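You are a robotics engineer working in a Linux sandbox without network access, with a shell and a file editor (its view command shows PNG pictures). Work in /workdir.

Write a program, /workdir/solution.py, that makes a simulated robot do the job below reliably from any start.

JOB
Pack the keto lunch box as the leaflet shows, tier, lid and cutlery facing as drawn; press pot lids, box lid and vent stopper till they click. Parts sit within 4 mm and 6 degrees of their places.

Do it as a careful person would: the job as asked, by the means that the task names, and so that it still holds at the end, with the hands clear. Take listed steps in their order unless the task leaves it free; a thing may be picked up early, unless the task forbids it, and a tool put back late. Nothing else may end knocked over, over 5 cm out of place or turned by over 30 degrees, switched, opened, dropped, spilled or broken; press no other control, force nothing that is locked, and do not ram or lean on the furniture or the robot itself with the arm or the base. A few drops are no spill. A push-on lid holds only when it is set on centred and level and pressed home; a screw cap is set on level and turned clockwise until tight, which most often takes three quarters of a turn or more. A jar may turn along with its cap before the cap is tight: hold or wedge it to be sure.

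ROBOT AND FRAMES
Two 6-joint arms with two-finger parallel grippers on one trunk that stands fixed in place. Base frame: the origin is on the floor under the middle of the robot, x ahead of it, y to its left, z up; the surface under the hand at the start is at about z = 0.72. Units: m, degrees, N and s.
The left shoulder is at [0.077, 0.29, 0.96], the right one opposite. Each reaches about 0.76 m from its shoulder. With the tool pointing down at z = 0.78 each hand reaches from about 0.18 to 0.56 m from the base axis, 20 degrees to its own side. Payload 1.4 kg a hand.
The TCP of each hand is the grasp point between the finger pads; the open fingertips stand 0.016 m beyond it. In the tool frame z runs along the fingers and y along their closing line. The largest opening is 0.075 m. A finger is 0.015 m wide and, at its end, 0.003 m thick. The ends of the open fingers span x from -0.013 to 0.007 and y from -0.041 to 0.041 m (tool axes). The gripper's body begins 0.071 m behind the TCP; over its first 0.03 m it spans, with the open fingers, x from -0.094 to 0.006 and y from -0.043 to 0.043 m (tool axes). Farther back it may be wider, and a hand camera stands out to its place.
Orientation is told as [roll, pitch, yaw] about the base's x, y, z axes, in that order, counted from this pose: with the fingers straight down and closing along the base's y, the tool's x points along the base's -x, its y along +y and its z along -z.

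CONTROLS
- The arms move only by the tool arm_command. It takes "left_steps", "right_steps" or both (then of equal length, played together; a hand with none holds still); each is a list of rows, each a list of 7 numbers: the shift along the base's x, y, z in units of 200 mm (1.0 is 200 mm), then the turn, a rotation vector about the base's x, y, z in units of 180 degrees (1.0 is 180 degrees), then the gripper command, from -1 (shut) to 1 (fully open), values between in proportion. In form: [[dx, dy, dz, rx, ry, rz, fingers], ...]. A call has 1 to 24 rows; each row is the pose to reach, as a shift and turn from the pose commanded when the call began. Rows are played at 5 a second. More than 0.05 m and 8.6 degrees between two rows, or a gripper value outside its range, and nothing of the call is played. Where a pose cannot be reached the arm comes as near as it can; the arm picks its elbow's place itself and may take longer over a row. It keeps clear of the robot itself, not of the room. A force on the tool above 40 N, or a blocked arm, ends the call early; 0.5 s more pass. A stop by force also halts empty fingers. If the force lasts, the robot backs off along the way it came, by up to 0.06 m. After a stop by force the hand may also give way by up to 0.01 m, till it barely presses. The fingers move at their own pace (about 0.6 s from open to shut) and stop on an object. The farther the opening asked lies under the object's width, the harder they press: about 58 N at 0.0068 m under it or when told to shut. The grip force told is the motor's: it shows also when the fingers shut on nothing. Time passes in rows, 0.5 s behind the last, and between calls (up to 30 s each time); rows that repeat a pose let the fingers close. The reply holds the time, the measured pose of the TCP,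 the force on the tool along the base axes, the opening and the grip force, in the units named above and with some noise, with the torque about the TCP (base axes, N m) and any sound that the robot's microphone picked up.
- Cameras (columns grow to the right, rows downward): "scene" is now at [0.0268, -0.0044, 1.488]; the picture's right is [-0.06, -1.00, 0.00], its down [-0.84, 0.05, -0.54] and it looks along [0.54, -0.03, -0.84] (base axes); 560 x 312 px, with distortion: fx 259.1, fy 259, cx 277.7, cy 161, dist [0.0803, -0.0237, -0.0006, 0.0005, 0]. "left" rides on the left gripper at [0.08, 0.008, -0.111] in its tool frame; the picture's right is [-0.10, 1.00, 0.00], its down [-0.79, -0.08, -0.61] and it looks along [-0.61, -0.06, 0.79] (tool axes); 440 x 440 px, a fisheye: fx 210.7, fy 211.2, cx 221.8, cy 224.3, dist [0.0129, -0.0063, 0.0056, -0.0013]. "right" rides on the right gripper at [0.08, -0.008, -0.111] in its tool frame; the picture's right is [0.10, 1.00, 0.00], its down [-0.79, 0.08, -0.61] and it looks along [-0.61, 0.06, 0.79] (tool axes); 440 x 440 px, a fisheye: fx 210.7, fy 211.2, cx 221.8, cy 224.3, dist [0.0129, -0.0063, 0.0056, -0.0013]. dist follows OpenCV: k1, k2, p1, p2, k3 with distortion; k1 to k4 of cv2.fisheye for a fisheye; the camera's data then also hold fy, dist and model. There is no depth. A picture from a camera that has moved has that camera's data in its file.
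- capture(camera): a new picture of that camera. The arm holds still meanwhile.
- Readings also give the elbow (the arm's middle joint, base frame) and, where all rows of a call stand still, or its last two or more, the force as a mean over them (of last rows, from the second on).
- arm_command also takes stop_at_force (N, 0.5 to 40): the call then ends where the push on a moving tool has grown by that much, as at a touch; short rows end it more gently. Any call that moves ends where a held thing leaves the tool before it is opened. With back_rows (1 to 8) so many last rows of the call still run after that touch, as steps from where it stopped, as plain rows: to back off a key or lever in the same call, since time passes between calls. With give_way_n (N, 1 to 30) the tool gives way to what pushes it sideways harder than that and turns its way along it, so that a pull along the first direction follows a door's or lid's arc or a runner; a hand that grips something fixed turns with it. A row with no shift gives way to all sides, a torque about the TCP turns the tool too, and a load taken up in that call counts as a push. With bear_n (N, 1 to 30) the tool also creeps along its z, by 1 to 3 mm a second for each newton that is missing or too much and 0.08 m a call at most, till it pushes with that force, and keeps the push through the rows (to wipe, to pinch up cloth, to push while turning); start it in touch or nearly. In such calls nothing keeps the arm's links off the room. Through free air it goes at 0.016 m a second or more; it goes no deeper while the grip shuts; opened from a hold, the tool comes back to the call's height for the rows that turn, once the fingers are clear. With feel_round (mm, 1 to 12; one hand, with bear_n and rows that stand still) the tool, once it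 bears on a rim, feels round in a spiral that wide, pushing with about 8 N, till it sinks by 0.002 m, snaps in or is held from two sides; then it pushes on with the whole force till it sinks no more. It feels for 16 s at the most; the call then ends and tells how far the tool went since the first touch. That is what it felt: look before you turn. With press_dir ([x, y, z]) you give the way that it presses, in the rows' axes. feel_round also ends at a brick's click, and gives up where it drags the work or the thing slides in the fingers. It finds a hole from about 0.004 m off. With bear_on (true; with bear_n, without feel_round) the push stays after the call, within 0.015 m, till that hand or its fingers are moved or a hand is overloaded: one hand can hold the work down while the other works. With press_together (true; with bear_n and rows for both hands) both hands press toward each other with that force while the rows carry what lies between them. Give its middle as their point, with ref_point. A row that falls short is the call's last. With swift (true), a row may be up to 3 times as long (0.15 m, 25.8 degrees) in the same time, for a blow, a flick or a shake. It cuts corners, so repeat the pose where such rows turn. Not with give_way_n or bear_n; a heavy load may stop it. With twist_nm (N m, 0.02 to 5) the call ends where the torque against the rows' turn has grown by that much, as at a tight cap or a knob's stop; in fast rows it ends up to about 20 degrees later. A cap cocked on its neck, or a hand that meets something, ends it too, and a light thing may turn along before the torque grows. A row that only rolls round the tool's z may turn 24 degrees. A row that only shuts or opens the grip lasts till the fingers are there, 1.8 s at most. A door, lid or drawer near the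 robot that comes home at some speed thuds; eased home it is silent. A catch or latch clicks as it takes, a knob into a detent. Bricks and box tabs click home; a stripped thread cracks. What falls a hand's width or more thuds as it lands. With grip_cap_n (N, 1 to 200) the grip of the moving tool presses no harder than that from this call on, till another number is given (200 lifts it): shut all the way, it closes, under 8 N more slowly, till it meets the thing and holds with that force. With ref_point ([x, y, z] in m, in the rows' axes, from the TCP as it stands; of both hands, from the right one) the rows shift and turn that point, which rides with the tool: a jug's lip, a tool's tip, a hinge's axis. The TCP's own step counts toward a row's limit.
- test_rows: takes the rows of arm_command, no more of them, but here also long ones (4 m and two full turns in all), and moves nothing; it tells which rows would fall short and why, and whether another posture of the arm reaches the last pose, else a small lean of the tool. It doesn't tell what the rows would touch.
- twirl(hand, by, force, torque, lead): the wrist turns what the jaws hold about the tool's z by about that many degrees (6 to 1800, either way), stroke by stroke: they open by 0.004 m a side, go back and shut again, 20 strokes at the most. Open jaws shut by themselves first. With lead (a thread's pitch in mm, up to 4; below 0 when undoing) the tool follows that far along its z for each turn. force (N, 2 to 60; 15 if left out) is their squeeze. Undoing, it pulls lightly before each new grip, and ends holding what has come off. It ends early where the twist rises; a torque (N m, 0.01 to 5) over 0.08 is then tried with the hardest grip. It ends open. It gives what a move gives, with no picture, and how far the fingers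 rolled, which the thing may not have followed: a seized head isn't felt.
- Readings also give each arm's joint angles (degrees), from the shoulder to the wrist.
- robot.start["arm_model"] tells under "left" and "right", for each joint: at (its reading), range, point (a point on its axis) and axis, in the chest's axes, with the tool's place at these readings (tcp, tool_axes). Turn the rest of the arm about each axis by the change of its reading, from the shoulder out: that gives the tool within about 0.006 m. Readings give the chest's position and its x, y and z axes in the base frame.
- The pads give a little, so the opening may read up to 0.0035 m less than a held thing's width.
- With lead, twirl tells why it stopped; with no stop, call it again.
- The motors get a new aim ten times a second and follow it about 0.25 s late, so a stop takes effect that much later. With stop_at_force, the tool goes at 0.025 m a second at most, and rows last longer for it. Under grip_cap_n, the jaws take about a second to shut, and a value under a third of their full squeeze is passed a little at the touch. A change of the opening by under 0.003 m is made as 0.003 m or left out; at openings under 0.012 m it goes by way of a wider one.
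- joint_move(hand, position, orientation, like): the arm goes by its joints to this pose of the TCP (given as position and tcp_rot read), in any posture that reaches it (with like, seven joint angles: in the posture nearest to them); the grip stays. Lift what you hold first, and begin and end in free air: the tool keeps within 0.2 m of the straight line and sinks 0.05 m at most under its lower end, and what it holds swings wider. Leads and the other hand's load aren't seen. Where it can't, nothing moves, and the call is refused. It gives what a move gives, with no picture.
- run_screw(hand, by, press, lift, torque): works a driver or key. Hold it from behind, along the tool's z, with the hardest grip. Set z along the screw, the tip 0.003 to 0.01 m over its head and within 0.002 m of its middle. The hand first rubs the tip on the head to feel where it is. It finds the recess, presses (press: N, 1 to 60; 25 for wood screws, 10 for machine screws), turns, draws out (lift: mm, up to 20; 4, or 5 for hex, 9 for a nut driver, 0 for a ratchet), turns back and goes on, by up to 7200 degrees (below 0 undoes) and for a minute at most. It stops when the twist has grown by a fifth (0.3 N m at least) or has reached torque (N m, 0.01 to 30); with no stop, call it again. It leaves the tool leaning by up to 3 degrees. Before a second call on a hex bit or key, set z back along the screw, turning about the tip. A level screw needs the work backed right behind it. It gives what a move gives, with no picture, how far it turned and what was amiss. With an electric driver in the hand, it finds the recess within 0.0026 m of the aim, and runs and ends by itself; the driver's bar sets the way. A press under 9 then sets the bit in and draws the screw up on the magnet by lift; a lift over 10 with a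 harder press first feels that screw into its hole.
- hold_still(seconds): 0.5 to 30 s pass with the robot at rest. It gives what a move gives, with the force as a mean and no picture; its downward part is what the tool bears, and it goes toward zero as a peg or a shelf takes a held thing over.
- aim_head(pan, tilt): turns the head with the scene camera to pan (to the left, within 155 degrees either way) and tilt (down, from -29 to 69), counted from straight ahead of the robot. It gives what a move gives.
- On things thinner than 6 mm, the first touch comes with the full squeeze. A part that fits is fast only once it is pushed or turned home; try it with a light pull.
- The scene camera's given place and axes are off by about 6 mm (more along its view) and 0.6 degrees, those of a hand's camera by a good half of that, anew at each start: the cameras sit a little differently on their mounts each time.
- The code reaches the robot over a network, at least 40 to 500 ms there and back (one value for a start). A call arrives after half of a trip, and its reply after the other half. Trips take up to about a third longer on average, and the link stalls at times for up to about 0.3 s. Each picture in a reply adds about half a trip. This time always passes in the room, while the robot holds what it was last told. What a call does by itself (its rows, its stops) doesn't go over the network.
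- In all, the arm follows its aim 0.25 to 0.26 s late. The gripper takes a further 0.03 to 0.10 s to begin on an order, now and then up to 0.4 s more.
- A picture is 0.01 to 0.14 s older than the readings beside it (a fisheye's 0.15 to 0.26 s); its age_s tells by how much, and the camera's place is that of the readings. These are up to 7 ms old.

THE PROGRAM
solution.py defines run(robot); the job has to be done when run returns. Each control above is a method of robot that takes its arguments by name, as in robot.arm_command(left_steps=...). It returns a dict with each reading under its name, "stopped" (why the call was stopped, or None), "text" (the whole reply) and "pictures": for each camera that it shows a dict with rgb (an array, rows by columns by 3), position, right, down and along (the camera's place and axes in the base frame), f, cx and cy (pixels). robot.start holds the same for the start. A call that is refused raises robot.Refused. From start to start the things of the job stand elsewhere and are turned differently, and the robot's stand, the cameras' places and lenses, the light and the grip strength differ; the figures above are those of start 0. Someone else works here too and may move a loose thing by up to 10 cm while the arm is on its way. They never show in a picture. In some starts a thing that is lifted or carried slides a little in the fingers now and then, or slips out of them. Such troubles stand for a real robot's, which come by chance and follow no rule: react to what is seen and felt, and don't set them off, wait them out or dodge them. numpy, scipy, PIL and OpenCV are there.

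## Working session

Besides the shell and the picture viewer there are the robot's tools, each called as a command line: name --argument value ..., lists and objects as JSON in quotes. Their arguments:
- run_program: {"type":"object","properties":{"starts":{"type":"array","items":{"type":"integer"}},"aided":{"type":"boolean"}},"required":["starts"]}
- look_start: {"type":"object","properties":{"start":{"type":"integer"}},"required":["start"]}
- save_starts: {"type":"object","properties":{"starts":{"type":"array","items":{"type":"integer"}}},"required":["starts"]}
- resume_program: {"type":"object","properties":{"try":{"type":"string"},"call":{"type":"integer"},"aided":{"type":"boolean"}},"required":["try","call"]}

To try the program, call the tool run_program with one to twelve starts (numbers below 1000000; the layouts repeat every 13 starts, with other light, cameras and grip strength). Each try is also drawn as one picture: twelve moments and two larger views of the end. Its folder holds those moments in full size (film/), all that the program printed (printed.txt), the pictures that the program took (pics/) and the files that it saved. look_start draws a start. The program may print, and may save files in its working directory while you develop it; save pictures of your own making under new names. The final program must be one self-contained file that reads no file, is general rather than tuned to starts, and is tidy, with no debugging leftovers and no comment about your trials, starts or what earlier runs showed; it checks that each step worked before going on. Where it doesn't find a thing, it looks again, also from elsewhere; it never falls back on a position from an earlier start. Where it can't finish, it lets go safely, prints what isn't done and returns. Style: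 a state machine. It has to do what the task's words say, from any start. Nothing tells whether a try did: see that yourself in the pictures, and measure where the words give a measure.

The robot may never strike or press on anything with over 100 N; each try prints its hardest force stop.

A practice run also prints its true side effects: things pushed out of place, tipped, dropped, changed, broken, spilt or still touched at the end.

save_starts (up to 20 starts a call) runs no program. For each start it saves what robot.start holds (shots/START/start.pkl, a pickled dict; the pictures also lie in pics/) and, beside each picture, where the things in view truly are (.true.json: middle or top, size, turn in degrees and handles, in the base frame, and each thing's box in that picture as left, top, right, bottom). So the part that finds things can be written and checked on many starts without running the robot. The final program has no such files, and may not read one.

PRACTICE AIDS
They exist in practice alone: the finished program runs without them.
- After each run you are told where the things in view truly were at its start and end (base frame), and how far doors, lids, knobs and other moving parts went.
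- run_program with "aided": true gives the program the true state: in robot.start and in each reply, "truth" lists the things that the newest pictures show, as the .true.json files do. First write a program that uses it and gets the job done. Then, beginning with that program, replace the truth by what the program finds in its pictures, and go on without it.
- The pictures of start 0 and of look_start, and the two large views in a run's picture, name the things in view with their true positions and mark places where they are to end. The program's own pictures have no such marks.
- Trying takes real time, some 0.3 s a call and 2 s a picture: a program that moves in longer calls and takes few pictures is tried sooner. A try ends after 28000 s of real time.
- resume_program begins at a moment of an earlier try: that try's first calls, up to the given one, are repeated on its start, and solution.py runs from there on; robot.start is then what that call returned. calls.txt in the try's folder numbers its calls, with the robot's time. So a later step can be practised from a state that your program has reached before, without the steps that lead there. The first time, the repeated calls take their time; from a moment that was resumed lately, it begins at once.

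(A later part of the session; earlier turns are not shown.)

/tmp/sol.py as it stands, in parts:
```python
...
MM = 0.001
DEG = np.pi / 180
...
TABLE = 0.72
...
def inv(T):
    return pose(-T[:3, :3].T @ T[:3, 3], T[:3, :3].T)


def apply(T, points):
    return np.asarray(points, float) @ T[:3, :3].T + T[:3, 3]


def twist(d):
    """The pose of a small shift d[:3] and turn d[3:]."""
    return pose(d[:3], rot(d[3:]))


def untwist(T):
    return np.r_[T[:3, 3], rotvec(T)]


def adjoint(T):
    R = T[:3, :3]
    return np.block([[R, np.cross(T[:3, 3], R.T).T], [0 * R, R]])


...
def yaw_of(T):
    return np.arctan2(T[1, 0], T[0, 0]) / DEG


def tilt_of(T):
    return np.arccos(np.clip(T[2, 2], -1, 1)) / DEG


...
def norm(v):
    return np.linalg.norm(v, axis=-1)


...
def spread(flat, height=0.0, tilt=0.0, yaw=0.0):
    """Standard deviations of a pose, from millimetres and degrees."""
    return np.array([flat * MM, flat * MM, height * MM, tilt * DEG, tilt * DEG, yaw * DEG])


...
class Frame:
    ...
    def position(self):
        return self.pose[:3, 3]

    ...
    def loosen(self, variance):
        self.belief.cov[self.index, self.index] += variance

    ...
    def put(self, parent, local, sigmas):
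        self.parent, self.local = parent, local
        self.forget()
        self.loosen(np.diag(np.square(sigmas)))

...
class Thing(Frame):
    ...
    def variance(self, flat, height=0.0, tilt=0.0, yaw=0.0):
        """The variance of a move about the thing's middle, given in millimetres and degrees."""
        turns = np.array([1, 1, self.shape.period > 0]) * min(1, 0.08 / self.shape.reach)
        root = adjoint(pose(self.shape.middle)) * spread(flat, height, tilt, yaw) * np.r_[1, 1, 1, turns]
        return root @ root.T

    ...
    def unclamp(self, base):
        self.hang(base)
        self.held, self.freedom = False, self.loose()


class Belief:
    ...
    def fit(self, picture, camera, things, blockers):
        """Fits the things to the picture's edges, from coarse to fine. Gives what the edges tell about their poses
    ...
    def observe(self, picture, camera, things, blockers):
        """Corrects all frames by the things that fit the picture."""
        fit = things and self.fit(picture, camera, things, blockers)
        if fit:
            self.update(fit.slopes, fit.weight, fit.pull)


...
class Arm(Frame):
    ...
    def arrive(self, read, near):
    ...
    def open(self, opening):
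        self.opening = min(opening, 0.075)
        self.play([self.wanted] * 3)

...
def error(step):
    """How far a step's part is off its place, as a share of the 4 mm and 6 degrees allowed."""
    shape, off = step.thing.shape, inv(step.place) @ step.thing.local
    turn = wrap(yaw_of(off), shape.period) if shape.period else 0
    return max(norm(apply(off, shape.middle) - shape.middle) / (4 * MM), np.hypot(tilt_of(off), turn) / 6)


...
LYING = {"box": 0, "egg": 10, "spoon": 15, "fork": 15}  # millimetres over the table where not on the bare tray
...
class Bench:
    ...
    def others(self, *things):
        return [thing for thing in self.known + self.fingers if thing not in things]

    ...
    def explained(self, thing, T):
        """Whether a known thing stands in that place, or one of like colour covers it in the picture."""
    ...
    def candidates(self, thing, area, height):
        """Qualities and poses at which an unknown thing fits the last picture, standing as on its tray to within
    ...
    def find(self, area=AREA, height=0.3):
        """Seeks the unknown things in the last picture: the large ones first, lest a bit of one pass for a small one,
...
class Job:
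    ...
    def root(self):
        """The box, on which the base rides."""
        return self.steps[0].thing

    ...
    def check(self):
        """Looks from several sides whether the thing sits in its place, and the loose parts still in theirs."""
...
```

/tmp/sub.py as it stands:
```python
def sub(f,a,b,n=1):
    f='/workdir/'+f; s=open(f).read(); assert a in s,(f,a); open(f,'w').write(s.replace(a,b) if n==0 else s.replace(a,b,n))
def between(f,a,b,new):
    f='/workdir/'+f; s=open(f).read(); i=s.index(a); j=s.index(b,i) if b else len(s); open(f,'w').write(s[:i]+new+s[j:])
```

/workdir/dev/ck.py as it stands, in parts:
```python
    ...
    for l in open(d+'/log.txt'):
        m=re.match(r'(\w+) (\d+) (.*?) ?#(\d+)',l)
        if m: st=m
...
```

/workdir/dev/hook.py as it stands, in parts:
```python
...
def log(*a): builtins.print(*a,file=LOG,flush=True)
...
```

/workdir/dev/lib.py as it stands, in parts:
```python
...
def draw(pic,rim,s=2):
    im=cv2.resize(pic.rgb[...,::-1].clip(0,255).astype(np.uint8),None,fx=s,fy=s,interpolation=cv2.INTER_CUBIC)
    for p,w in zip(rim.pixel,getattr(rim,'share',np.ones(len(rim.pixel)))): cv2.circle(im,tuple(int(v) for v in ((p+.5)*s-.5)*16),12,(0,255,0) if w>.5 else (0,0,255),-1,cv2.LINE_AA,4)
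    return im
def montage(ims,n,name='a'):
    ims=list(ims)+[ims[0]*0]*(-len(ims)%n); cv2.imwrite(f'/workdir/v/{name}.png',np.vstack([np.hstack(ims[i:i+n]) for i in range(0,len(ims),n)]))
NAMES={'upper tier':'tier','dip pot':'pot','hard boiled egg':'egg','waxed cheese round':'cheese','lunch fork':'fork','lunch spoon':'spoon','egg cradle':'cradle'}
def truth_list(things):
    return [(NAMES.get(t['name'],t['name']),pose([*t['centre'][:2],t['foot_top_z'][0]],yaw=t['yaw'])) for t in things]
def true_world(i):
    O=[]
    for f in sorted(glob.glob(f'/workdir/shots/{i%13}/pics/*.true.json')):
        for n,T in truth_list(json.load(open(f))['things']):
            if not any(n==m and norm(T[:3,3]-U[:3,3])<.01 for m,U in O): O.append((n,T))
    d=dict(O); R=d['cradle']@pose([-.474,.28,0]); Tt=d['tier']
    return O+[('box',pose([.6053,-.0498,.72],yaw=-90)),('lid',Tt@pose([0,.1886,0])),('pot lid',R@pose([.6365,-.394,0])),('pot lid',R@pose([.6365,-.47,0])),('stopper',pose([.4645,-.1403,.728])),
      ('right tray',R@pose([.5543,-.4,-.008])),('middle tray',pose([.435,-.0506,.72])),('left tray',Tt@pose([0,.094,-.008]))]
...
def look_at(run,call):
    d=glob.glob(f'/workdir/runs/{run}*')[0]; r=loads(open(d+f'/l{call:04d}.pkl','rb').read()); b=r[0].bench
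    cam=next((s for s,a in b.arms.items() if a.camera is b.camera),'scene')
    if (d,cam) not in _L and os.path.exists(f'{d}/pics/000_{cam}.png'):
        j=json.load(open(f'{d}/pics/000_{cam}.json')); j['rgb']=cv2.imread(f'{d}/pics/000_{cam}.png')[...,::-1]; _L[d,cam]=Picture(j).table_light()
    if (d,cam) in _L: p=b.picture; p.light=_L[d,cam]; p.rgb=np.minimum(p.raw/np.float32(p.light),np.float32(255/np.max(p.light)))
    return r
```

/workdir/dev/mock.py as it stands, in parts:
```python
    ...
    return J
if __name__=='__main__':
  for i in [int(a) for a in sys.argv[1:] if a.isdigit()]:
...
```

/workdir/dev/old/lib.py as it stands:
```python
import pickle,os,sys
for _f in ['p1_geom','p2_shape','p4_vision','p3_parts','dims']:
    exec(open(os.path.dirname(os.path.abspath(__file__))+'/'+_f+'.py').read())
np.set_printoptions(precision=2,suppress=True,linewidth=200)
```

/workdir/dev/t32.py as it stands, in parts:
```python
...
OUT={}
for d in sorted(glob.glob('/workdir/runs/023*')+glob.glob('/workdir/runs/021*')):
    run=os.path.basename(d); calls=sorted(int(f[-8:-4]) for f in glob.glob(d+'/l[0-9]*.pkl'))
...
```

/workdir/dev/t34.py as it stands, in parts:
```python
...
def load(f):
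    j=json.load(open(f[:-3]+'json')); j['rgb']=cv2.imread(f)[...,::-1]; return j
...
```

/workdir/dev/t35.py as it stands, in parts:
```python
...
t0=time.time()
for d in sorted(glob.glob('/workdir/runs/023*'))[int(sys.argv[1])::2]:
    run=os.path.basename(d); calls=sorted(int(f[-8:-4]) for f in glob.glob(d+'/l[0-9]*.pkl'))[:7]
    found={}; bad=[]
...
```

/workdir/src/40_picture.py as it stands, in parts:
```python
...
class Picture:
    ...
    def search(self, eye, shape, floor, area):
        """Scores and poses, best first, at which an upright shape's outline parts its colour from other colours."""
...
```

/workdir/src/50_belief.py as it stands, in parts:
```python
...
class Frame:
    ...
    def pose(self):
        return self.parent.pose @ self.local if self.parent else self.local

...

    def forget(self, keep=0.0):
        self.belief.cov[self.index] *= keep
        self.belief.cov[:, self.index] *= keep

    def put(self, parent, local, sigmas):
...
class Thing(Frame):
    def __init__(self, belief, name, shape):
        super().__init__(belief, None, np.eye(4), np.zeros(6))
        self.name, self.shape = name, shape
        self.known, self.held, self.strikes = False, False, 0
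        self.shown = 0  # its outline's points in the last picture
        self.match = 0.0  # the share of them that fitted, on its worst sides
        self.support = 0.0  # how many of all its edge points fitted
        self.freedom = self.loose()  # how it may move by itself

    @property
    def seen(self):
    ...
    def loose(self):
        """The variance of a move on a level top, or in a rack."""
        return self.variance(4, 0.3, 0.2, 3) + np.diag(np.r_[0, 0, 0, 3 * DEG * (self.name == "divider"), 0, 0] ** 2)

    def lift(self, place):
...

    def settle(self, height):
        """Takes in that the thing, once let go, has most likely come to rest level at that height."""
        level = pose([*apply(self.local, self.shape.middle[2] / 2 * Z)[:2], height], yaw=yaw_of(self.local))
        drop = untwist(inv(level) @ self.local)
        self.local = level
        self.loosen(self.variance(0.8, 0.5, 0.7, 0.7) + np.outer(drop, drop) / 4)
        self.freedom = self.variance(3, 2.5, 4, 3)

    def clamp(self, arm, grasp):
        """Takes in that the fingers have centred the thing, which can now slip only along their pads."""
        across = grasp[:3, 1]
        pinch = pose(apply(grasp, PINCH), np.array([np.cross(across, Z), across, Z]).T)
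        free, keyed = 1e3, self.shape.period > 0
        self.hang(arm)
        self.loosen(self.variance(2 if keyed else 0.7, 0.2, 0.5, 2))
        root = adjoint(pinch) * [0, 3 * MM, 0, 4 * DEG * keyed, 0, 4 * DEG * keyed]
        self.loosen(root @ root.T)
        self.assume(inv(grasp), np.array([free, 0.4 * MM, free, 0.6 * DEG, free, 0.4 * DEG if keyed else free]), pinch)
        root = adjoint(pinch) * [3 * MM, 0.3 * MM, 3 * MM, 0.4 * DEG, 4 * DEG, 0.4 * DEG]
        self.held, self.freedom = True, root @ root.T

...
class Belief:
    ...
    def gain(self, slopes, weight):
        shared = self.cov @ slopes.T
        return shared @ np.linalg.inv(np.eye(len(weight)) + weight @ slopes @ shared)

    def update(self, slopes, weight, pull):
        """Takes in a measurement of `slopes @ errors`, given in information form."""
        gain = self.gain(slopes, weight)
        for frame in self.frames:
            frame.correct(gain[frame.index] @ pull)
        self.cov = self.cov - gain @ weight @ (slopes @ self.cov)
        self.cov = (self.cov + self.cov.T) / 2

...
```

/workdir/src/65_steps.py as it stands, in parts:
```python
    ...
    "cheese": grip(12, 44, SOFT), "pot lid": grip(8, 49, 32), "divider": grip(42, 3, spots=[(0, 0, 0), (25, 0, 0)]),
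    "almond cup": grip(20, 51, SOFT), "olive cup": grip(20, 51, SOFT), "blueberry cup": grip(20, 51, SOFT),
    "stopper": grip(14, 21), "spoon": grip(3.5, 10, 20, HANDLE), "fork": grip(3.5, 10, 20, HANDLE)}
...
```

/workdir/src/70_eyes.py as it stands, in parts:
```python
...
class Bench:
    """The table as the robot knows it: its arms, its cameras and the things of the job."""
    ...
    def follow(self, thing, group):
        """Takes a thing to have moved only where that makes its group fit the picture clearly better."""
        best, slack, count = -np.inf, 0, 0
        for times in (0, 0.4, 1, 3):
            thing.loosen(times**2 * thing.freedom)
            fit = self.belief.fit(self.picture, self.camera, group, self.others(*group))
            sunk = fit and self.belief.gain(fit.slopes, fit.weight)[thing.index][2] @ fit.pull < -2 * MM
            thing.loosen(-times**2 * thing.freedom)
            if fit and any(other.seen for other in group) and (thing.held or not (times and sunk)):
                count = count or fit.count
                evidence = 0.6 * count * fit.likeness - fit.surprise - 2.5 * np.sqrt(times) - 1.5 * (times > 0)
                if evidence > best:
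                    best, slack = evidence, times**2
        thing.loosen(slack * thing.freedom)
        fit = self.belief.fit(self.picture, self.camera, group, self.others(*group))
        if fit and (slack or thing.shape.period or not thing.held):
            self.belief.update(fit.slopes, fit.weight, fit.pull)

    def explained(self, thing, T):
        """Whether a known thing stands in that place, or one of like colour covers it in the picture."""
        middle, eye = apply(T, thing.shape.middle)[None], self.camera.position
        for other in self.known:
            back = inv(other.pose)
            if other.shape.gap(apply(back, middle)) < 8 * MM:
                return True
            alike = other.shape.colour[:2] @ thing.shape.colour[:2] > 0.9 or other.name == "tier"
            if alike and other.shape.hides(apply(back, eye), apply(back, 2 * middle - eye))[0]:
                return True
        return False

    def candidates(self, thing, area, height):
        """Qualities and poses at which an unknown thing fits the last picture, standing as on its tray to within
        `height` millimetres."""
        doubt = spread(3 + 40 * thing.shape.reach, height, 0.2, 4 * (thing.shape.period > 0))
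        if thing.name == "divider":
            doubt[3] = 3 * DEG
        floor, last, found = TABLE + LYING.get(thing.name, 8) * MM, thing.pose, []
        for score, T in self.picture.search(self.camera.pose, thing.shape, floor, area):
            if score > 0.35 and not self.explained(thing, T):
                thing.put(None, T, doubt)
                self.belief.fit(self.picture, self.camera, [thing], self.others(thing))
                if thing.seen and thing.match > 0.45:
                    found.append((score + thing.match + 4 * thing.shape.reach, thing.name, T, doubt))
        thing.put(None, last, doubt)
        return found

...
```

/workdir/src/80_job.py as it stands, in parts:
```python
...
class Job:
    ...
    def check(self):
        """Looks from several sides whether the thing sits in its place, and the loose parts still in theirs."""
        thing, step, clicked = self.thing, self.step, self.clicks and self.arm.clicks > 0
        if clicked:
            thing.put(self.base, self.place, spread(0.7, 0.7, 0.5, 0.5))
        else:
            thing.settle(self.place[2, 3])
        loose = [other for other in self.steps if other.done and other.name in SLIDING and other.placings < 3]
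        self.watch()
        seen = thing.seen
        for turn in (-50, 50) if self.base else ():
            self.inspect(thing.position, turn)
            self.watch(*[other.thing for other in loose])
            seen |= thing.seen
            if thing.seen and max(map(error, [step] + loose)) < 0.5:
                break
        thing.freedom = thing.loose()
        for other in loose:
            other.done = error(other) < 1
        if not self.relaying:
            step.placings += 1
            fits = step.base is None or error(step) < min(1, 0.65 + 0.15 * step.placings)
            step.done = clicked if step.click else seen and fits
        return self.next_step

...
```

```bash
cd /workdir/dev && cat > t36.py <<'E'
from lib import *
ims=[]
for run,c,name in [('023_start27',6,'pot'),('023_start27',15,'pot'),('023_start31',15,'pot'),('023_start33',15,'pot'),('023_start32',15,'blueberry cup'),('023_start28',13,'fork')]:
    J,state,truth=look_at(run,c); b=J.bench
    T=b.known; b.belief.observe(b.picture,b.camera,T,b.others(*T))
    for t in b.things: t.known&=not t.shape.small
    t=next(t for t in b.things if t.name==name)
    print(run,c,[(round(float(o[0]),2),o[2][:2,3].round(2)) for o in b.candidates(t,b.AREA,.3)])
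    b.find()
    T=[t for t in b.known if t.name==name]
    print('   ',[(t.position.round(2),t.shown,round(float(t.match),2)) for t in T])
    f=b.belief.fit(b.picture,b.camera,T,b.others(*T)); f.rim.share=f.share
    ims.append(draw(b.picture,f.rim,1.2) if 0 else cv2.resize(draw(b.picture,f.rim,2),None,fx=.6,fy=.6,interpolation=cv2.INTER_AREA))
montage(ims,3)
E
timeout 300 python3 t36.py
```

```text
023_start27 6 [(1.06, array([0.47, 0.34]))]
    [(array([0.46, 0.32, 0.73]), np.int64(63), 0.5)]
023_start27 15 [(1.09, array([0.42, 0.04])), (0.99, array([ 0.57, -0.2 ]))]
    [(array([0.42, 0.04, 0.73]), np.int64(60), 0.45), (array([ 0.57, -0.2 ,  0.73]), np.int64(49), 0.46)]
023_start31 15 [(1.12, array([0.53, 0.1 ]))]
    [(array([0.54, 0.11, 0.73]), np.int64(29), 0.55)]
023_start33 15 [(1.0, array([0.41, 0.04]))]
    [(array([0.42, 0.04, 0.73]), np.int64(64), 0.44)]
023_start32 15 [(1.31, array([ 0.56, -0.35])), (1.17, array([ 0.56, -0.27])), (1.03, array([ 0.4 , -0.22]))]
    [(array([ 0.4 , -0.22,  0.73]), np.int64(36), 0.51)]
023_start28 13 [(1.18, array([ 0.38, -0.02]))]
    [(array([0.38, 0.01, 0.74]), np.int64(92), 0.48)]
```

View /workdir/v/a.png

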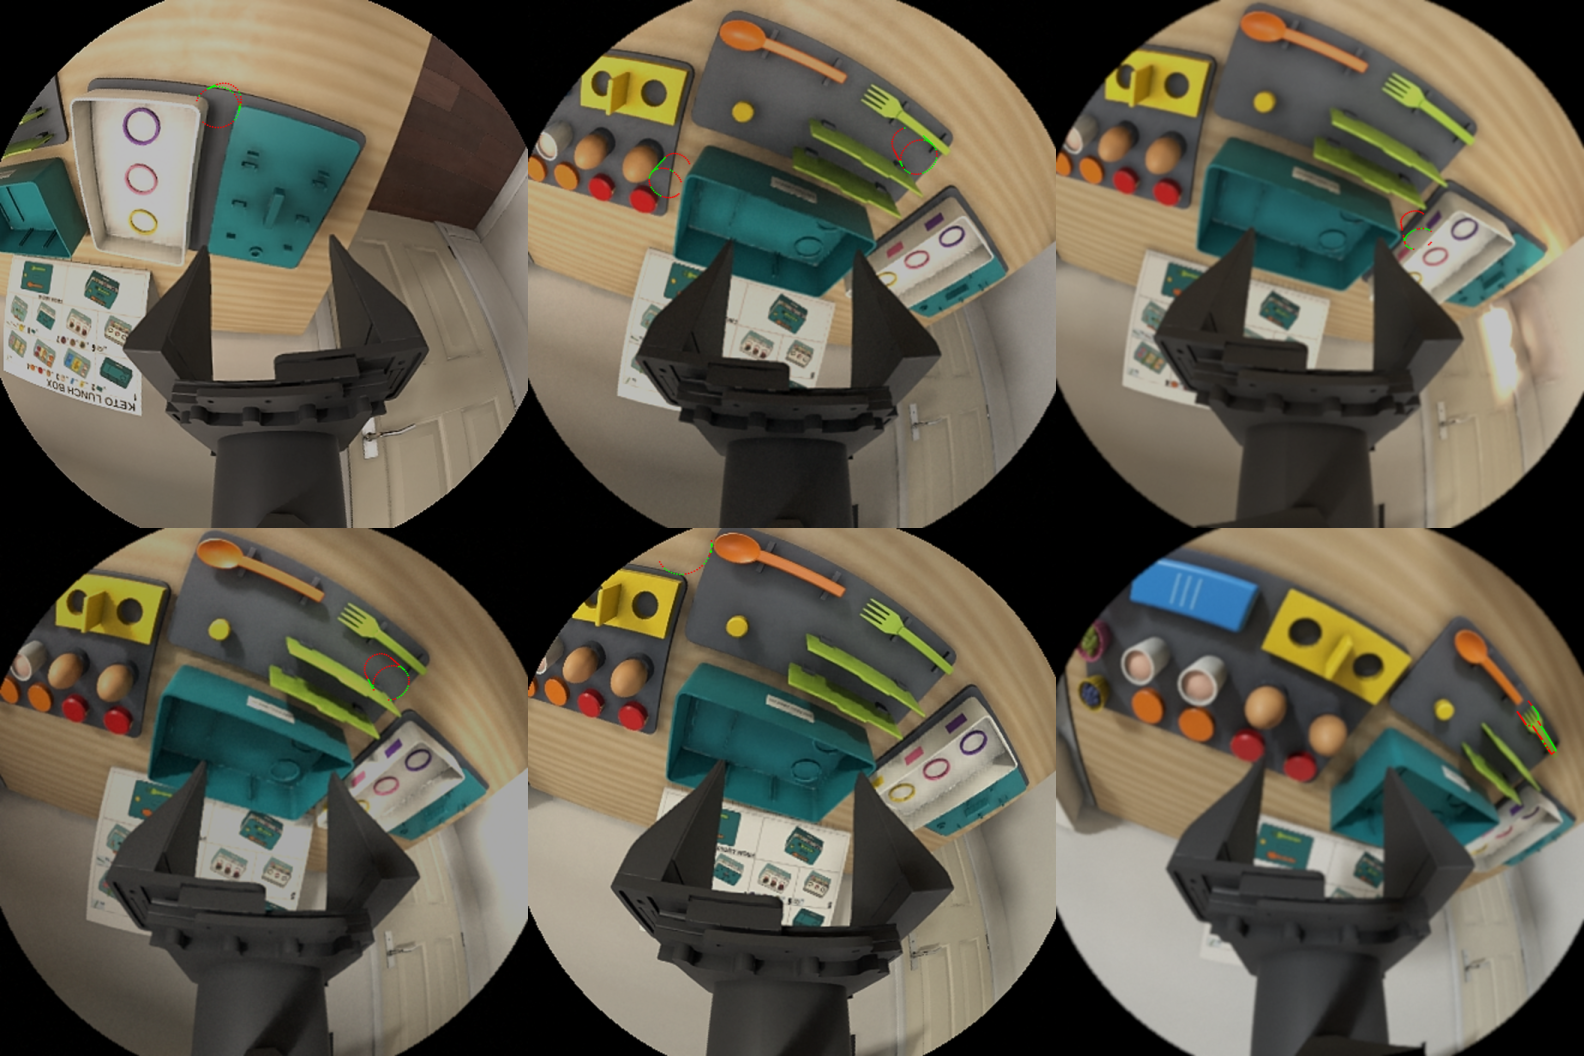

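```bash
cd /workdir/dev && cat > t37.py <<'E'
from lib import *
R=[]
for d in sorted(glob.glob('/workdir/runs/023*')+glob.glob('/workdir/runs/021*'))[int(sys.argv[1])::2]:
    run=os.path.basename(d); calls=sorted(int(f[-8:-4]) for f in glob.glob(d+'/l[0-9]*.pkl'))[:7]
    W=true_world(int(run[9:]))
    for c in calls:
        J,state,truth=look_at(run,c); b=J.bench
        if state!='survey' or b.camera is b.head: continue
        T=b.known; b.belief.observe(b.picture,b.camera,T,b.others(*T))
        for t in b.things: t.known&=not t.shape.small
        for t in {t.name:t for t in b.things if t.shape.small}.values():
            doubt = spread(3 + 40 * t.shape.reach, .3, 0.2, 4 * (t.shape.period > 0))
            for score,T in b.picture.search(b.camera.pose,t.shape,TABLE + LYING.get(t.name, 8) * MM,b.AREA):
                if score>.25 and not b.explained(t,T):
                    t.put(None,T,doubt); b.belief.fit(b.picture,b.camera,[t],b.others(t))
                    if not t.seen: continue
                    e=min([norm(T[:2,3]-U[:2,3]) for n,U in W if n==t.name]); eo=min([norm(T[:2,3]-U[:2,3]) for n,U in W if n!=t.name])
                    R.append((t.name,'true' if e<.025 else 'rival' if eo<.025 else 'false',score,t.match,t.shown,norm(T[:3,3]-b.camera.position),run,c))
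pickle.dump(R,open(f'/tmp/cand{sys.argv[1]}.pkl','wb'))
E
(timeout 550 python3 t37.py 0 & timeout 550 python3 t37.py 1; wait); cat > t38.py <<'E'
import pickle,numpy as np
np.set_printoptions(precision=2,suppress=True)
R=pickle.load(open('/tmp/cand0.pkl','rb'))+pickle.load(open('/tmp/cand1.pkl','rb'))
for n in sorted({r[0] for r in R}):
    best={}
    for r in R:
        if r[0]==n and r[1]=='true': best.setdefault(r[6],[]).append(r[2]+r[3])
    s='%-14s'%n
    for k in('true','rival','false'):
        v=np.array([r[2:6] for r in R if r[0]==n and r[1]==k])
        if len(v): s+=f' | {k} {len(v)} s{np.percentile(v[:,0],[0,20,50,100])} sum{np.percentile(v[:,0]+v[:,1],[0,20,50,100])}'
    print(s,'worst best %.2f'%min(max(v) for v in best.values()),len(best))
E
python3 t38.py
```

```text
almond cup     | true 19 s[0.37 0.66 0.71 0.9 ] sum[1.28 1.46 1.57 1.76] | rival 1 s[0.26 0.26 0.26 0.26] sum[0.65 0.65 0.65 0.65] | false 26 s[0.26 0.26 0.27 0.74] sum[0.62 0.63 0.67 1.65] worst best 1.28 19
blueberry cup  | true 30 s[0.32 0.53 0.7  0.83] sum[1.12 1.37 1.54 1.71] | rival 121 s[0.29 0.47 0.55 0.7 ] sum[0.68 0.92 1.02 1.38] | false 37 s[0.26 0.29 0.31 0.77] sum[0.64 0.66 0.7  1.63] worst best 1.34 19
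cheese         | true 82 s[0.3  0.73 0.88 0.99] sum[1.22 1.64 1.79 1.93] | false 3 s[0.59 0.73 0.94 0.98] sum[1.47 1.63 1.87 1.9 ] worst best 1.78 19
egg            | true 114 s[0.67 0.84 0.93 1.  ] sum[1.33 1.71 1.81 1.91] | rival 40 s[0.27 0.36 0.5  0.88] sum[0.65 0.8  0.96 1.56] | false 52 s[0.26 0.27 0.32 1.  ] sum[0.61 0.67 0.74 1.92] worst best 1.83 19
fork           | true 38 s[0.84 0.91 0.96 1.  ] sum[1.76 1.83 1.88 1.92] | false 43 s[0.37 0.47 0.64 0.93] sum[0.92 1.05 1.12 1.82] worst best 1.85 19
olive cup      | true 21 s[0.27 0.84 0.89 0.95] sum[1.09 1.58 1.71 1.83] | rival 10 s[0.26 0.28 0.36 0.52] sum[0.62 0.67 0.74 0.89] | false 2 s[0.88 0.88 0.88 0.88] sum[1.73 1.73 1.74 1.74] worst best 1.53 19
pot            | true 75 s[0.36 0.48 0.61 0.96] sum[1.28 1.39 1.51 1.88] | rival 1 s[0.45 0.45 0.45 0.45] sum[0.86 0.86 0.86 0.86] | false 77 s[0.27 0.31 0.37 0.86] sum[0.64 0.69 0.77 1.78] worst best 1.38 19
pot lid        | true 76 s[0.67 0.92 0.97 1.  ] sum[1.6  1.85 1.9  1.93] | rival 71 s[0.26 0.41 0.5  0.69] sum[0.86 1.06 1.18 1.53] | false 44 s[0.27 0.39 0.45 0.99] sum[0.65 0.9  1.09 1.91] worst best 1.84 19
spoon          | true 38 s[0.46 0.84 0.93 1.  ] sum[1.34 1.76 1.86 1.94] | rival 3 s[0.31 0.32 0.33 0.37] sum[0.67 0.68 0.69 0.74] | false 23 s[0.27 0.33 0.38 0.96] sum[0.69 0.72 0.76 1.89] worst best 1.69 19
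stopper        | true 38 s[0.84 0.96 0.98 1.  ] sum[1.76 1.89 1.91 1.93] | rival 16 s[0.4  0.46 0.48 0.52] sum[0.8  0.9  0.94 1.08] | false 44 s[0.25 0.32 0.47 0.98] sum[0.62 0.74 0.96 1.91] worst best 1.82 19
```

```bash
cd /workdir/dev && python3 - <<'E'
import pickle,collections
R=pickle.load(open('/tmp/cand0.pkl','rb'))+pickle.load(open('/tmp/cand1.pkl','rb'))
print(collections.Counter(r[6] for r in R if r[1]=='false' and r[2]+r[3]>1.4))
print([(r[0],round(float(r[2]),2),round(float(r[3]),2),int(r[4]),round(float(r[5]),2),r[6][9:],r[7]) for r in R if r[1]=='false' and 1.15<r[2]+r[3]<1.4])
print([(r[0],round(float(r[2]),2),round(float(r[3]),2),int(r[4]),round(float(r[5]),2),r[6][9:],r[7]) for r in R if r[1]=='true' and r[2]+r[3]<1.3])
E
```

```text
Counter({'021_start14': 27})
[('pot lid', 0.57, 0.68, 58, 0.31, '13', 13), ('fork', 0.65, 0.63, 92, 0.33, '17', 15), ('fork', 0.64, 0.63, 92, 0.33, '19', 15), ('pot lid', 0.49, 0.76, 58, 0.38, '19', 15), ('fork', 0.65, 0.66, 92, 0.33, '22', 15), ('fork', 0.69, 0.61, 92, 0.33, '30', 15), ('blueberry cup', 0.56, 0.59, 60, 0.4, '32', 15), ('pot lid', 0.46, 0.7, 43, 0.38, '34', 11), ('stopper', 0.52, 0.83, 40, 0.41, '34', 13), ('fork', 0.71, 0.59, 92, 0.34, '34', 15), ('stopper', 0.5, 0.67, 40, 0.35, '14', 8), ('pot lid', 0.54, 0.63, 58, 0.33, '14', 13), ('fork', 0.65, 0.64, 92, 0.34, '14', 15), ('fork', 0.68, 0.65, 92, 0.33, '18', 15), ('fork', 0.73, 0.51, 92, 0.33, '21', 15), ('stopper', 0.57, 0.68, 40, 0.36, '27', 8), ('pot lid', 0.54, 0.75, 58, 0.37, '27', 11), ('fork', 0.45, 0.7, 92, 0.4, '27', 13), ('stopper', 0.49, 0.72, 40, 0.4, '27', 13), ('fork', 0.64, 0.65, 92, 0.33, '27', 15), ('fork', 0.64, 0.6, 92, 0.33, '29', 15), ('pot lid', 0.51, 0.73, 58, 0.38, '29', 15), ('fork', 0.51, 0.71, 92, 0.4, '31', 13), ('fork', 0.63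, 0.6, 92, 0.33, '31', 15), ('stopper', 0.54, 0.73, 40, 0.31, '33', 15), ('fork', 0.62, 0.6, 92, 0.33, '35', 15), ('pot lid', 0.47, 0.71, 58, 0.37, '35', 15), ('fork', 0.67, 0.54, 92, 0.33, '37', 15)]
[('olive cup', 0.35, 0.88, 29, 0.37, '13', 13), ('pot', 0.36, 0.92, 70, 0.33, '17', 13), ('blueberry cup', 0.49, 0.76, 46, 0.41, '19', 13), ('cheese', 0.3, 0.92, 56, 0.41, '36', 15), ('almond cup', 0.37, 0.91, 68, 0.31, '18', 11), ('olive cup', 0.27, 0.82, 30, 0.37, '18', 13), ('blueberry cup', 0.32, 0.87, 67, 0.41, '18', 13), ('almond cup', 0.54, 0.75, 69, 0.32, '25', 11), ('pot', 0.38, 0.9, 71, 0.33, '27', 11), ('blueberry cup', 0.45, 0.67, 66, 0.41, '33', 13)]
```

```bash
cd /workdir && python3 - <<'E'
exec(open('/tmp/sub.py').read())
sub('src/70_eyes.py','''            if score > 0.35 and not self.explained(thing, T):''','''            if score > 0.3 and not self.explained(thing, T):''')
sub('src/70_eyes.py','''                if thing.seen and thing.match > 0.45:''','''                if thing.seen and score + 2 * thing.match > (1.95 if thing.shape.small else 1.3):''')
E
cd dev; cat > rck.py <<'E'
from lib import *
import re
# rck.py out part(0/1) names... : replays the checks of run 023/021 with the present source
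def hop(J,run,c):
    K,state,truth=look_at(run,c); a,k=J.arm,K.arm; b=J.bench
    a.ordered,a.opening,a.width=k.ordered,k.opening,k.width
    for f,g in zip(a.fingers,k.fingers): f.local=g.local
    a.arrive(K.bench.picture.camera@inv(a.mount),k.joints)
    b.picture,b.camera,b.fingers=K.bench.picture,a.camera,a.fingers
    return truth
Bench.capture=lambda s,arm=None:None
def checks(run):
    st=None; last=None; cur=None
    for l in open(f'/workdir/runs/{run}/log.txt'):
        m=re.match(r'(\w+) (\d+) (.*?) ?#(\d+)',l)
        if m:
            if cur: yield cur
            st=m; cur=(m[3],last,[]) if m[1]=='check' else None
        elif l.startswith('  look'):
            c=int(re.search(r'#(\d+)',l)[1])
            if cur: cur[2].append(c)
            else: last=c
def replay_check(run,before,calls,verbose=False):
    J,state,truth=look_at(run,before)
    if not J.base or not J.held: return
    J.watch(); thing=J.thing; held=untwist(inv(J.goal)@thing.pose)
    thing.unclamp(J.base); J.root.loosen(J.root.variance(.5,0,0,.3)); J.arm.clicks=0
    it=iter(calls); T={}
    class End(Exception): pass
    w=J.watch
    def watch(*s):
        c=next(it,None)
        if c is None: raise End
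        T['t']=hop(J,run,c); w(*s); T['n']=T.get('n',0)+1
        if verbose: print('   ',c,'%.2f'%thing.match,untwist(inv(J.goal)@thing.pose)*np.r_[[1e3]*3,[1/DEG]*3])
    J.watch=watch; J.inspect=lambda *a:None
    try: J.check()
    except End: pass
    c=apply(thing.pose,Z*thing.shape.high[2]/2); tr=[u for u in T['t'] if NAMES.get(u['name'],u['name'])==thing.name]
    u=min(tr,key=lambda u:norm(c-u['centre'])) if tr else None
    off=inv(J.goal)@thing.pose
    return dict(run=run,call=calls[0],name=thing.name,n=T['n'],error=error(J.step),off=(apply(off,thing.shape.middle)-thing.shape.middle)*1e3,tilt=tilt_of(off),true=u and u['tilt'],z=u and (u['foot_top_z'][0]-.72)*1e3,err=(c-u['centre'])*1e3 if u else None,held=held,seen=thing.seen)
if __name__=='__main__':
    R=[]; t0=time.time()
    for d in sorted(glob.glob('/workdir/runs/'+os.environ.get('RUN','023')+'*'))[int(sys.argv[2])::2]:
        run=os.path.basename(d)
        for name,before,calls in checks(run):
            if name in sys.argv[3:] and calls:
                r=replay_check(run,before,calls)
                if r: R.append(r)
    pickle.dump(R,open(f'/tmp/{sys.argv[1]}{sys.argv[2]}.pkl','wb')); print(time.time()-t0)
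E
cat > rck.sh <<'E'
#!/bin/bash
cd /workdir/dev; o=$1; shift
(timeout 560 python3 rck.py $o 0 "$@" & timeout 560 python3 rck.py $o 1 "$@"; wait)
python3 - $o <<'P'
import pickle,sys,numpy as np
np.set_printoptions(precision=1,suppress=True)
R=sum([pickle.load(open(f'/tmp/{sys.argv[1]}{i}.pkl','rb')) for i in(0,1)],[])
for n in sorted({r['name'] for r in R}):
    v=sorted([r for r in R if r['name']==n],key=lambda r:r['run']); ok=[r for r in v if (r['true'] or 0)<3]
    print(n,len(v),'errors',np.percentile([r['error'] for r in ok],[50,80,100])*100,'off',np.mean([r['off'] for r in ok],0),np.std([r['off'] for r in ok],0),'true z',np.median([r['z'] or 0 for r in ok]).round(1))
    for r in v:
        if r['error']>.55 or (r['true'] or 0)>=3: print('    ',r['run'][9:],r['call'],r['n'],'e%.2f'%r['error'],r['off'],'tilt %.1f/%s'%(r['tilt'],r['true']),'z',r['z'] and round(r['z'],1),'held',r['held']*np.r_[[1e3]*3,[57.3]*3])
P
E
chmod +x rck.sh; time ./rck.sh base "ice pack" pot "olive cup" tier
```

```text
131.05264449119568
139.85895371437073
ice pack 24 errors [ 99.5 113.8 124. ] off [-0.2 -0.3 -2.4] [0.6 0.7 0.3] true z 4.0
     26 89 3 e0.57 [-0.6 -0.1 -2.2] tilt 3.4/0 z 4.0 held [-0.7 -0.5  4.  -0.1 11.6 -0.1]
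     27 91 3 e0.71 [-0.2  0.5 -2.5] tilt 4.3/0 z 4.0 held [-0.5  0.6  4.3 -0.  11.3 -0.3]
     28 87 3 e0.92 [-2.1 -1.3 -2.3] tilt 5.5/0 z 4.0 held [-2.5 -1.1  6.1 -0.2 11.9 -0.3]
     28 113 3 e1.19 [-0.3  0.7 -2.2] tilt 7.2/0 z 4.0 held [-1.3 -0.4  3.5 -0.1 11.5 -0.3]
     28 138 3 e1.10 [-0.2  0.2 -2. ] tilt 6.6/0 z 4.0 held [-1.3 -0.9  3.2 -0.2 11.6 -0.1]
     29 86 3 e1.01 [ 0.1 -0.5 -2.8] tilt 6.0/0 z 4.0 held [-0.5 -0.5  3.5 -0.1 11.2  0. ]
     29 111 3 e1.22 [ 4.5  0.  -0.5] tilt 7.3/6 z 4.0 held [ 1.1  0.9  3.1  0.1 10.9 -0. ]
     29 147 3 e0.83 [-1.  -0.9 -2.3] tilt 5.0/0 z 4.0 held [-2.7 -1.   3.3  0.1 11.8  0.2]
     30 97 3 e1.02 [-0.3 -0.3 -2.5] tilt 6.1/0 z 4.0 held [-0.7 -0.6  4.3  0.  11.5  0. ]
     30 122 3 e1.72 [ 4.6 -3.4 -0.2] tilt 10.3/6 z 4.0 held [ 1.2 -1.5  4.2 -0.3 10.9  0. ]
     31 90 3 e1.08 [-0.3 -1.  -3. ] tilt 6.5/0 z 4.0 held [-0.6 -1.   4.1 -0.1 11.5 -0. ]
     31 115 3 e0.97 [-0.5 -1.3 -2.8] tilt 5.8/0 z 4.0 held [-1.3 -1.5  3.4 -0.2 11.3  0.1]
     31 154 3 e1.66 [ 6.   1.5 -2.4] tilt 8.4/6 z 4.0 held [ 2.7  1.1  3.6  0.2 10.7 -0.2]
     33 100 2 e1.24 [ 1.5  0.1 -3. ] tilt 7.4/0 z 4.0 held [  1.5  -0.1   4.8  -0.2 -11.4  -0.4]
     34 88 3 e0.86 [-3.  -1.5 -0.6] tilt 0.9/6 z 4.0 held [-3.2 -1.5  4.5 -0.1 11.9 -0. ]
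     34 113 3 e1.03 [ 0.2 -0.2 -2.6] tilt 6.2/0 z 4.0 held [-0.5 -0.5  2.7 -0.2 11.3 -0.4]
     34 138 3 e1.19 [ 4.7  0.7 -0.4] tilt 7.2/6 z 4.0 held [ 1.4  1.4  3.6  0.1 11.  -0.1]
     35 88 3 e0.96 [-0.  -1.  -2.3] tilt 5.8/0 z 4.0 held [-0.4 -1.1  3.9 -0.1 11.3 -0.1]
     35 115 3 e0.65 [-0.   0.5 -2. ] tilt 3.9/0 z 4.0 held [-1.3 -0.4  3.4 -0.1 11.5 -0.2]
     36 86 3 e1.20 [-0.2 -0.4 -2.6] tilt 7.2/0 z 4.0 held [-0.7 -0.5  3.9  0.1 11.5 -0.1]
     36 111 3 e1.00 [-0.3  0.4 -2.6] tilt 6.0/0 z 4.0 held [-1.2  0.3  3.8 -0.  11.3 -0.2]
     36 135 3 e1.21 [-0.1 -1.9 -2.5] tilt 7.3/0 z 4.0 held [-1.2 -1.3  3.1 -0.2 11.4 -0.2]
     37 89 3 e0.62 [-0.2 -0.1 -2.1] tilt 3.7/0 z 4.0 held [-0.6 -0.4  3.6 -0.  11.6 -0.1]
olive cup 15 errors [ 66.   97.  109.8] off [ 0.7 -0.4 -2.6] [0.9 0.6 0.9] true z 75.0
     29 610 3 e0.84 [ 0.3 -1.6 -3. ] tilt 0.9/0 z 75.0 held [ 0.6 -1.9  0.1 -0.1 -0.3 -0.1]
     29 634 3 e1.04 [ 1.1  0.  -4. ] tilt 0.4/0 z 75.0 held [ 1.2 -0.6 -1.4 -0.1 -0.2  0.3]
     29 657 3 e0.65 [-0.8  0.6 -2.4] tilt 1.6/0 z 75.0 held [-0.1 -0.  -0.9 -0.   0.1 -0.2]
     31 751 3 e0.62 [-0.4 -0.5 -2.4] tilt 0.5/0 z 75.0 held [-0.2 -0.5 -0.5 -0.1 -0.  -0.2]
     32 549 3 e0.66 [ 1.5 -1.  -2. ] tilt 0.1/0 z 75.0 held [ 1.5 -0.8  0.3 -0.2 -0.3 -0.2]
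     34 624 3 e0.77 [ 1.6 -0.2 -2.6] tilt 0.5/0 z 75.0 held [ 1.4 -0.2 -1.2 -0.1 -0.1  0.2]
     34 647 3 e1.05 [ 1.2 -0.7 -4. ] tilt 2.5/0 z 75.0 held [ 0.1 -0.5 -0.7 -0.1 -0.2  0. ]
     34 676 3 e1.10 [ 1.  -0.8 -4.2] tilt 2.7/0 z 75.0 held [ 1.4 -0.1 -0.9  0.  -0.3 -0.1]
     35 591 3 e0.85 [ 1.6  0.1 -3. ] tilt 2.7/0 z 75.0 held [ 1.2 -0.5 -0.2 -0.1 -0.2  0.3]
     36 858 3 e0.63 [ 0.9 -1.1 -2.1] tilt 1.3/0 z 75.0 held [ 1.5 -0.9  0.3 -0.1 -0.3 -0. ]
     37 544 3 e0.95 [ 1.9 -0.8 -3.2] tilt 3.7/0 z 75.0 held [ 1.6 -1.  -0.1 -0.3 -0.4 -0. ]
pot 24 errors [ 34.   40.1 138.7] off [-0.1 -0.5 -0.7] [0.5 1.  0.5] true z 4.0
     31 213 3 e1.39 [-1.3 -3.7 -2. ] tilt 8.3/0 z 4.0 held [ 1.2  0.1  2.2  0.  -0.   0.1]
     31 237 3 e0.81 [-0.  -0.7 -0.9] tilt 4.8/0 z 4.0 held [-0.2 -2.4 -0.4 -0.5  0.   0.1]
     36 194 3 e1.45 [-0.9  1.1 -0.5] tilt 8.7/5 z 3.0 held [-0.9  1.5  0.9  0.2  0.2 -0.3]
tier 12 errors [17.8 25.1 27.9] off [-0.1  0.2  0. ] [0.5 0.5 0.1] true z 66.0
real	2m20.740s
user	4m36.902s
sys	0m0.482s
```

```bash
cd /workdir && python3 - <<'E'
exec(open('/tmp/sub.py').read())
sub('src/50_belief.py','''        self.freedom = self.loose()  # how it may move by itself
''','''        self.freedom = self.loose()  # how it may move by itself
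        self.props, self.floor = [], 0.0  # how it may stand propped up over its floor, just after it was let go
''')
between('src/50_belief.py','    def settle(self, height):','    def clamp(','''    def settle(self, height):
        """Takes in that the thing, once let go, has most likely come to rest level at that height."""
        level = pose([*apply(self.local, self.shape.middle[2] / 2 * Z)[:2], height], yaw=yaw_of(self.local))
        self.props, self.floor = [untwist(inv(level) @ self.local)], height + self.shape.low[2]
        self.local = level
        self.loosen(self.variance(1, 0.3, 0.3, 0.7))
        foot = self.shape.corners[self.shape.corners[:, 2] < self.shape.low[2] + 4 * MM]
        for way in X, Y, -X, -Y:
            edge = (foot @ way).max()
            self.props.append(adjoint(pose(edge * way))[:, 3:] @ np.cross(Z, way) * min(2.5 * MM / edge, 6 * DEG))

    def moves(self):
        """The ways in which the thing may have moved: how unlikely each is, its variance, and whether it tips."""
        slides = [(2.5 * np.sqrt(times) + 1.5 * (times > 0), times**2 * self.freedom, False) for times in (0, 0.4, 1, 3)]
        return slides + [(6, 0.3 * self.freedom + np.outer(prop, prop), True) for prop in self.props]

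    def sinks(self, move):
        return apply(self.local @ twist(move), self.shape.corners)[:, 2].min() < self.floor - 1 * MM

''')
between('src/70_eyes.py','        best, slack, count = -np.inf, 0, 0','    def explained(','''        best, slack, count = -np.inf, 0 * thing.freedom, 0
        for cost, variance, tips in thing.moves():
            thing.loosen(variance)
            fit = self.belief.fit(self.picture, self.camera, group, self.others(*group))
            sunk = fit and tips and thing.sinks(self.belief.gain(fit.slopes, fit.weight)[thing.index] @ fit.pull)
            thing.loosen(-variance)
            if fit and not sunk and any(other.seen for other in group):
                count = count or fit.count
                evidence = 0.6 * count * fit.likeness - fit.surprise - cost
                if evidence > best:
                    best, slack = evidence, variance
        thing.loosen(slack)
        fit = self.belief.fit(self.picture, self.camera, group, self.others(*group))
        if fit and (slack.any() or thing.shape.period or not thing.held):
            self.belief.update(fit.slopes, fit.weight, fit.pull)

''')
sub('src/80_job.py','        thing.freedom = thing.loose()\n','        thing.props = []\n')
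sub('src/50_belief.py','''        self.held, self.freedom = True, root @ root.T''','''        self.held, self.freedom, self.props = True, root @ root.T, []''')
sub('dev/lib.py',"    cam=next((s for s,a","    for t in b.things: t.props=getattr(t,'props',[])\n    cam=next((s for s,a")
E
cd dev; time ./rck.sh n1 "ice pack" pot "olive cup" tier
```

```text
131.9184696674347
142.03211092948914
ice pack 24 errors [33.7 44.  57.3] off [-0.2 -0.3 -1. ] [0.6 0.8 0.3] true z 4.0
     28 87 3 e0.57 [-1.8 -1.3 -0.6] tilt 0.2/0 z 4.0 held [-2.5 -1.1  6.1 -0.2 11.9 -0.3]
     29 111 3 e1.10 [ 4.4 -0.1 -0.3] tilt 1.5/6 z 4.0 held [ 1.1  0.9  3.1  0.1 10.9 -0. ]
     30 122 3 e1.64 [ 5.  -4.2 -0.2] tilt 0.3/6 z 4.0 held [ 1.2 -1.5  4.2 -0.3 10.9  0. ]
     31 154 3 e1.49 [4.4 1.3 2.4] tilt 8.9/6 z 4.0 held [ 2.7  1.1  3.6  0.2 10.7 -0.2]
     34 88 3 e0.88 [-3.  -1.7 -0.4] tilt 0.3/6 z 4.0 held [-3.2 -1.5  4.5 -0.1 11.9 -0. ]
     34 138 3 e1.27 [4.7 0.6 1.9] tilt 7.6/6 z 4.0 held [ 1.4  1.4  3.6  0.1 11.  -0.1]
olive cup 15 errors [47.6 52.6 95.5] off [ 0.3 -0.2 -1.6] [0.8 0.7 0.7] true z 75.0
     29 634 3 e0.64 [ 0.8  0.3 -2.4] tilt 0.1/0 z 75.0 held [ 1.2 -0.6 -1.4 -0.1 -0.2  0.3]
     34 676 3 e0.96 [ 0.7 -0.8 -3.7] tilt 2.4/0 z 75.0 held [ 1.4 -0.1 -0.9  0.  -0.3 -0.1]
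pot 24 errors [ 21.9  30.8 133.5] off [-0.1 -0.5 -0.4] [0.5 0.9 0.5] true z 4.0
     31 213 3 e1.34 [-1.4 -3.7 -2.2] tilt 8.0/0 z 4.0 held [ 1.2  0.1  2.2  0.  -0.   0.1]
     36 194 3 e1.36 [-0.3  0.6  1.5] tilt 8.1/5 z 3.0 held [-0.9  1.5  0.9  0.2  0.2 -0.3]
tier 12 errors [18.2 25.1 28.5] off [-0.   0.2  0. ] [0.5 0.5 0.1] true z 66.0
real	2m22.773s
user	4m39.292s
sys	0m0.383s
```

```bash
cd /workdir && python3 - <<'E'
exec(open('/tmp/sub.py').read())
sub('src/50_belief.py','''    def forget(self, keep=0.0):
        self.belief.cov[self.index] *= keep
        self.belief.cov[:, self.index] *= keep
''','''    def forget(self, keep=np.zeros(6)):
        self.belief.cov[self.index] *= keep[:, None]
        self.belief.cov[:, self.index] *= keep
''')
sub('src/50_belief.py','''        self.loosen(self.variance(1, 0.3, 0.3, 0.7))
''','''        self.forget(np.array([1, 1, 0, 0, 0, 1]))
        self.loosen(self.variance(1, 0.25, 0.25, 0.7))
''')
sub('src/50_belief.py','''        return self.variance(4, 0.3, 0.2, 3) + np.diag(np.r_[0, 0, 0, 3 * DEG * (self.name == "divider"), 0, 0] ** 2)
''','''        uneven, lean = 0.25 * (self.parent is None), 3 * DEG * (self.name == "divider")
        return self.variance(4, uneven, uneven, 3) + np.diag(np.r_[0, 0, 0, lean, 0, 0] ** 2)
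''')
E
grep -n "forget(" src/*.py; cd dev; sed -i 's/    if not J.base or not J.held: return/    if not J.base or not J.held: return\n    for t in J.bench.things:\n        if not t.held: t.freedom=t.loose()/' rck.py; time ./rck.sh n2 "ice pack" pot "olive cup" "almond cup" "blueberry cup" cheese egg cradle
```

```text
src/50_belief.py:46:    def forget(self, keep=np.zeros(6)):
src/50_belief.py:52:        self.forget()
src/50_belief.py:109:        self.forget(np.array([1, 1, 0, 0, 0, 1]))
272.5356171131134
302.29221177101135
almond cup 10 errors [19.9 21.1 39.5] off [ 0.1  0.1 -0.3] [0.6 0.5 0.1] true z 75.0
blueberry cup 12 errors [21.8 29.2 42. ] off [ 0.6 -0.4 -0.2] [0.4 0.5 0.1] true z 75.0
cheese 26 errors [25.2 33.7 45.1] off [-0.1 -0.3 -0.1] [0.7 0.7 0. ] true z 22.0
     31 336 3 e1.02 [1.4 3.9 0. ] tilt 0.3/6 z 21.0 held [0.7 4.3 2.7 0.6 1.7 0.2]
     31 373 3 e1.05 [ 3.9 -0.4  1.6] tilt 4.6/6 z 21.0 held [-0.   0.9  2.1  0.4 -0.5  0.1]
     31 411 3 e0.92 [2.  2.7 1.5] tilt 3.9/6 z 21.0 held [-1.8  2.6  2.2  0.9  0.3 -0.1]
     31 440 3 e0.92 [2.2 2.9 0. ] tilt 0.3/6 z 21.0 held [ 1.8  3.1  2.3  0.5 -0.5  0.1]
     31 464 3 e0.65 [ 1.7  2.  -0.1] tilt 0.0/6 z 22.0 held [ 2.3  2.9  1.2  0.4 -0.4  0.3]
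     34 281 3 e0.83 [1.5 1.5 1.7] tilt 5.0/6 z 21.0 held [ 1.8  3.4  1.8  0.7 -0.4 -0.1]
     34 308 3 e0.89 [ 2.9  2.1 -0. ] tilt 0.3/6 z 21.0 held [ 2.2  2.5  2.   0.4 -0.2  0.3]
     34 331 3 e0.36 [ 1.   1.  -0.1] tilt 0.0/6 z 22.0 held [ 2.3  1.3  2.1  1.7  1.7 -0.1]
cradle 12 errors [20.6 37.4 41. ] off [-0.3  0.7 -0.1] [0.5 0.5 0. ] true z 4.0
egg 22 errors [14.3 18.  20.9] off [0.3 0.2 0. ] [0.4 0.3 0. ] true z 6.0
     27 179 3 e0.14 [0.4 0.4 0. ] tilt 0.0/3 z 4.0 held [ 1.6 -0.4  1.1  0.1 -0.3 -0.2]
     33 180 3 e0.31 [0.7 1.  0. ] tilt 0.0/9 z 1.0 held [ 1.  -0.4  1.3 -0.1 -0.2 -0.2]
     35 213 3 e0.12 [ 0.2  0.4 -0. ] tilt 0.0/3 z 4.0 held [ 1.4 -0.9  1.  -0.2 -0.3  0. ]
ice pack 24 errors [ 21.5  35.8 107.1] off [-0.1 -0.2 -0.2] [0.6 0.9 0.5] true z 4.0
     29 111 3 e1.25 [4.5 0.  2.3] tilt 6.1/6 z 4.0 held [ 1.1  0.9  3.1  0.1 10.9 -0. ]
     30 97 3 e1.07 [-0.3  0.5  2.1] tilt 6.4/0 z 4.0 held [-0.7 -0.6  4.3  0.  11.5  0. ]
     30 122 3 e1.63 [ 5.  -4.1 -0. ] tilt 0.0/6 z 4.0 held [ 1.2 -1.5  4.2 -0.3 10.9  0. ]
     31 154 3 e1.41 [4.4 1.3 3.2] tilt 8.4/6 z 4.0 held [ 2.7  1.1  3.6  0.2 10.7 -0.2]
     34 88 3 e0.87 [-3.  -1.7 -0.1] tilt 0.1/6 z 4.0 held [-3.2 -1.5  4.5 -0.1 11.9 -0. ]
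     34 138 3 e1.33 [4.6 0.6 2.6] tilt 6.9/6 z 4.0 held [ 1.4  1.4  3.6  0.1 11.  -0.1]
olive cup 15 errors [ 25.1  34.2 147.1] off [-0.2 -0.2 -0.2] [0.9 0.8 0.7] true z 75.0
     34 647 3 e1.47 [-1.7 -1.5  2.4] tilt 8.8/0 z 75.0 held [ 0.1 -0.5 -0.7 -0.1 -0.2  0. ]
pot 24 errors [17.  25.9 36.1] off [-0.1 -0.3 -0.1] [0.5 0.6 0.1] true z 4.0
     36 194 3 e1.30 [-0.2  0.4  2.2] tilt 7.8/5 z 3.0 held [-0.9  1.5  0.9  0.2  0.2 -0.3]
real	5m3.100s
user	9m54.327s
sys	0m0.503s
```

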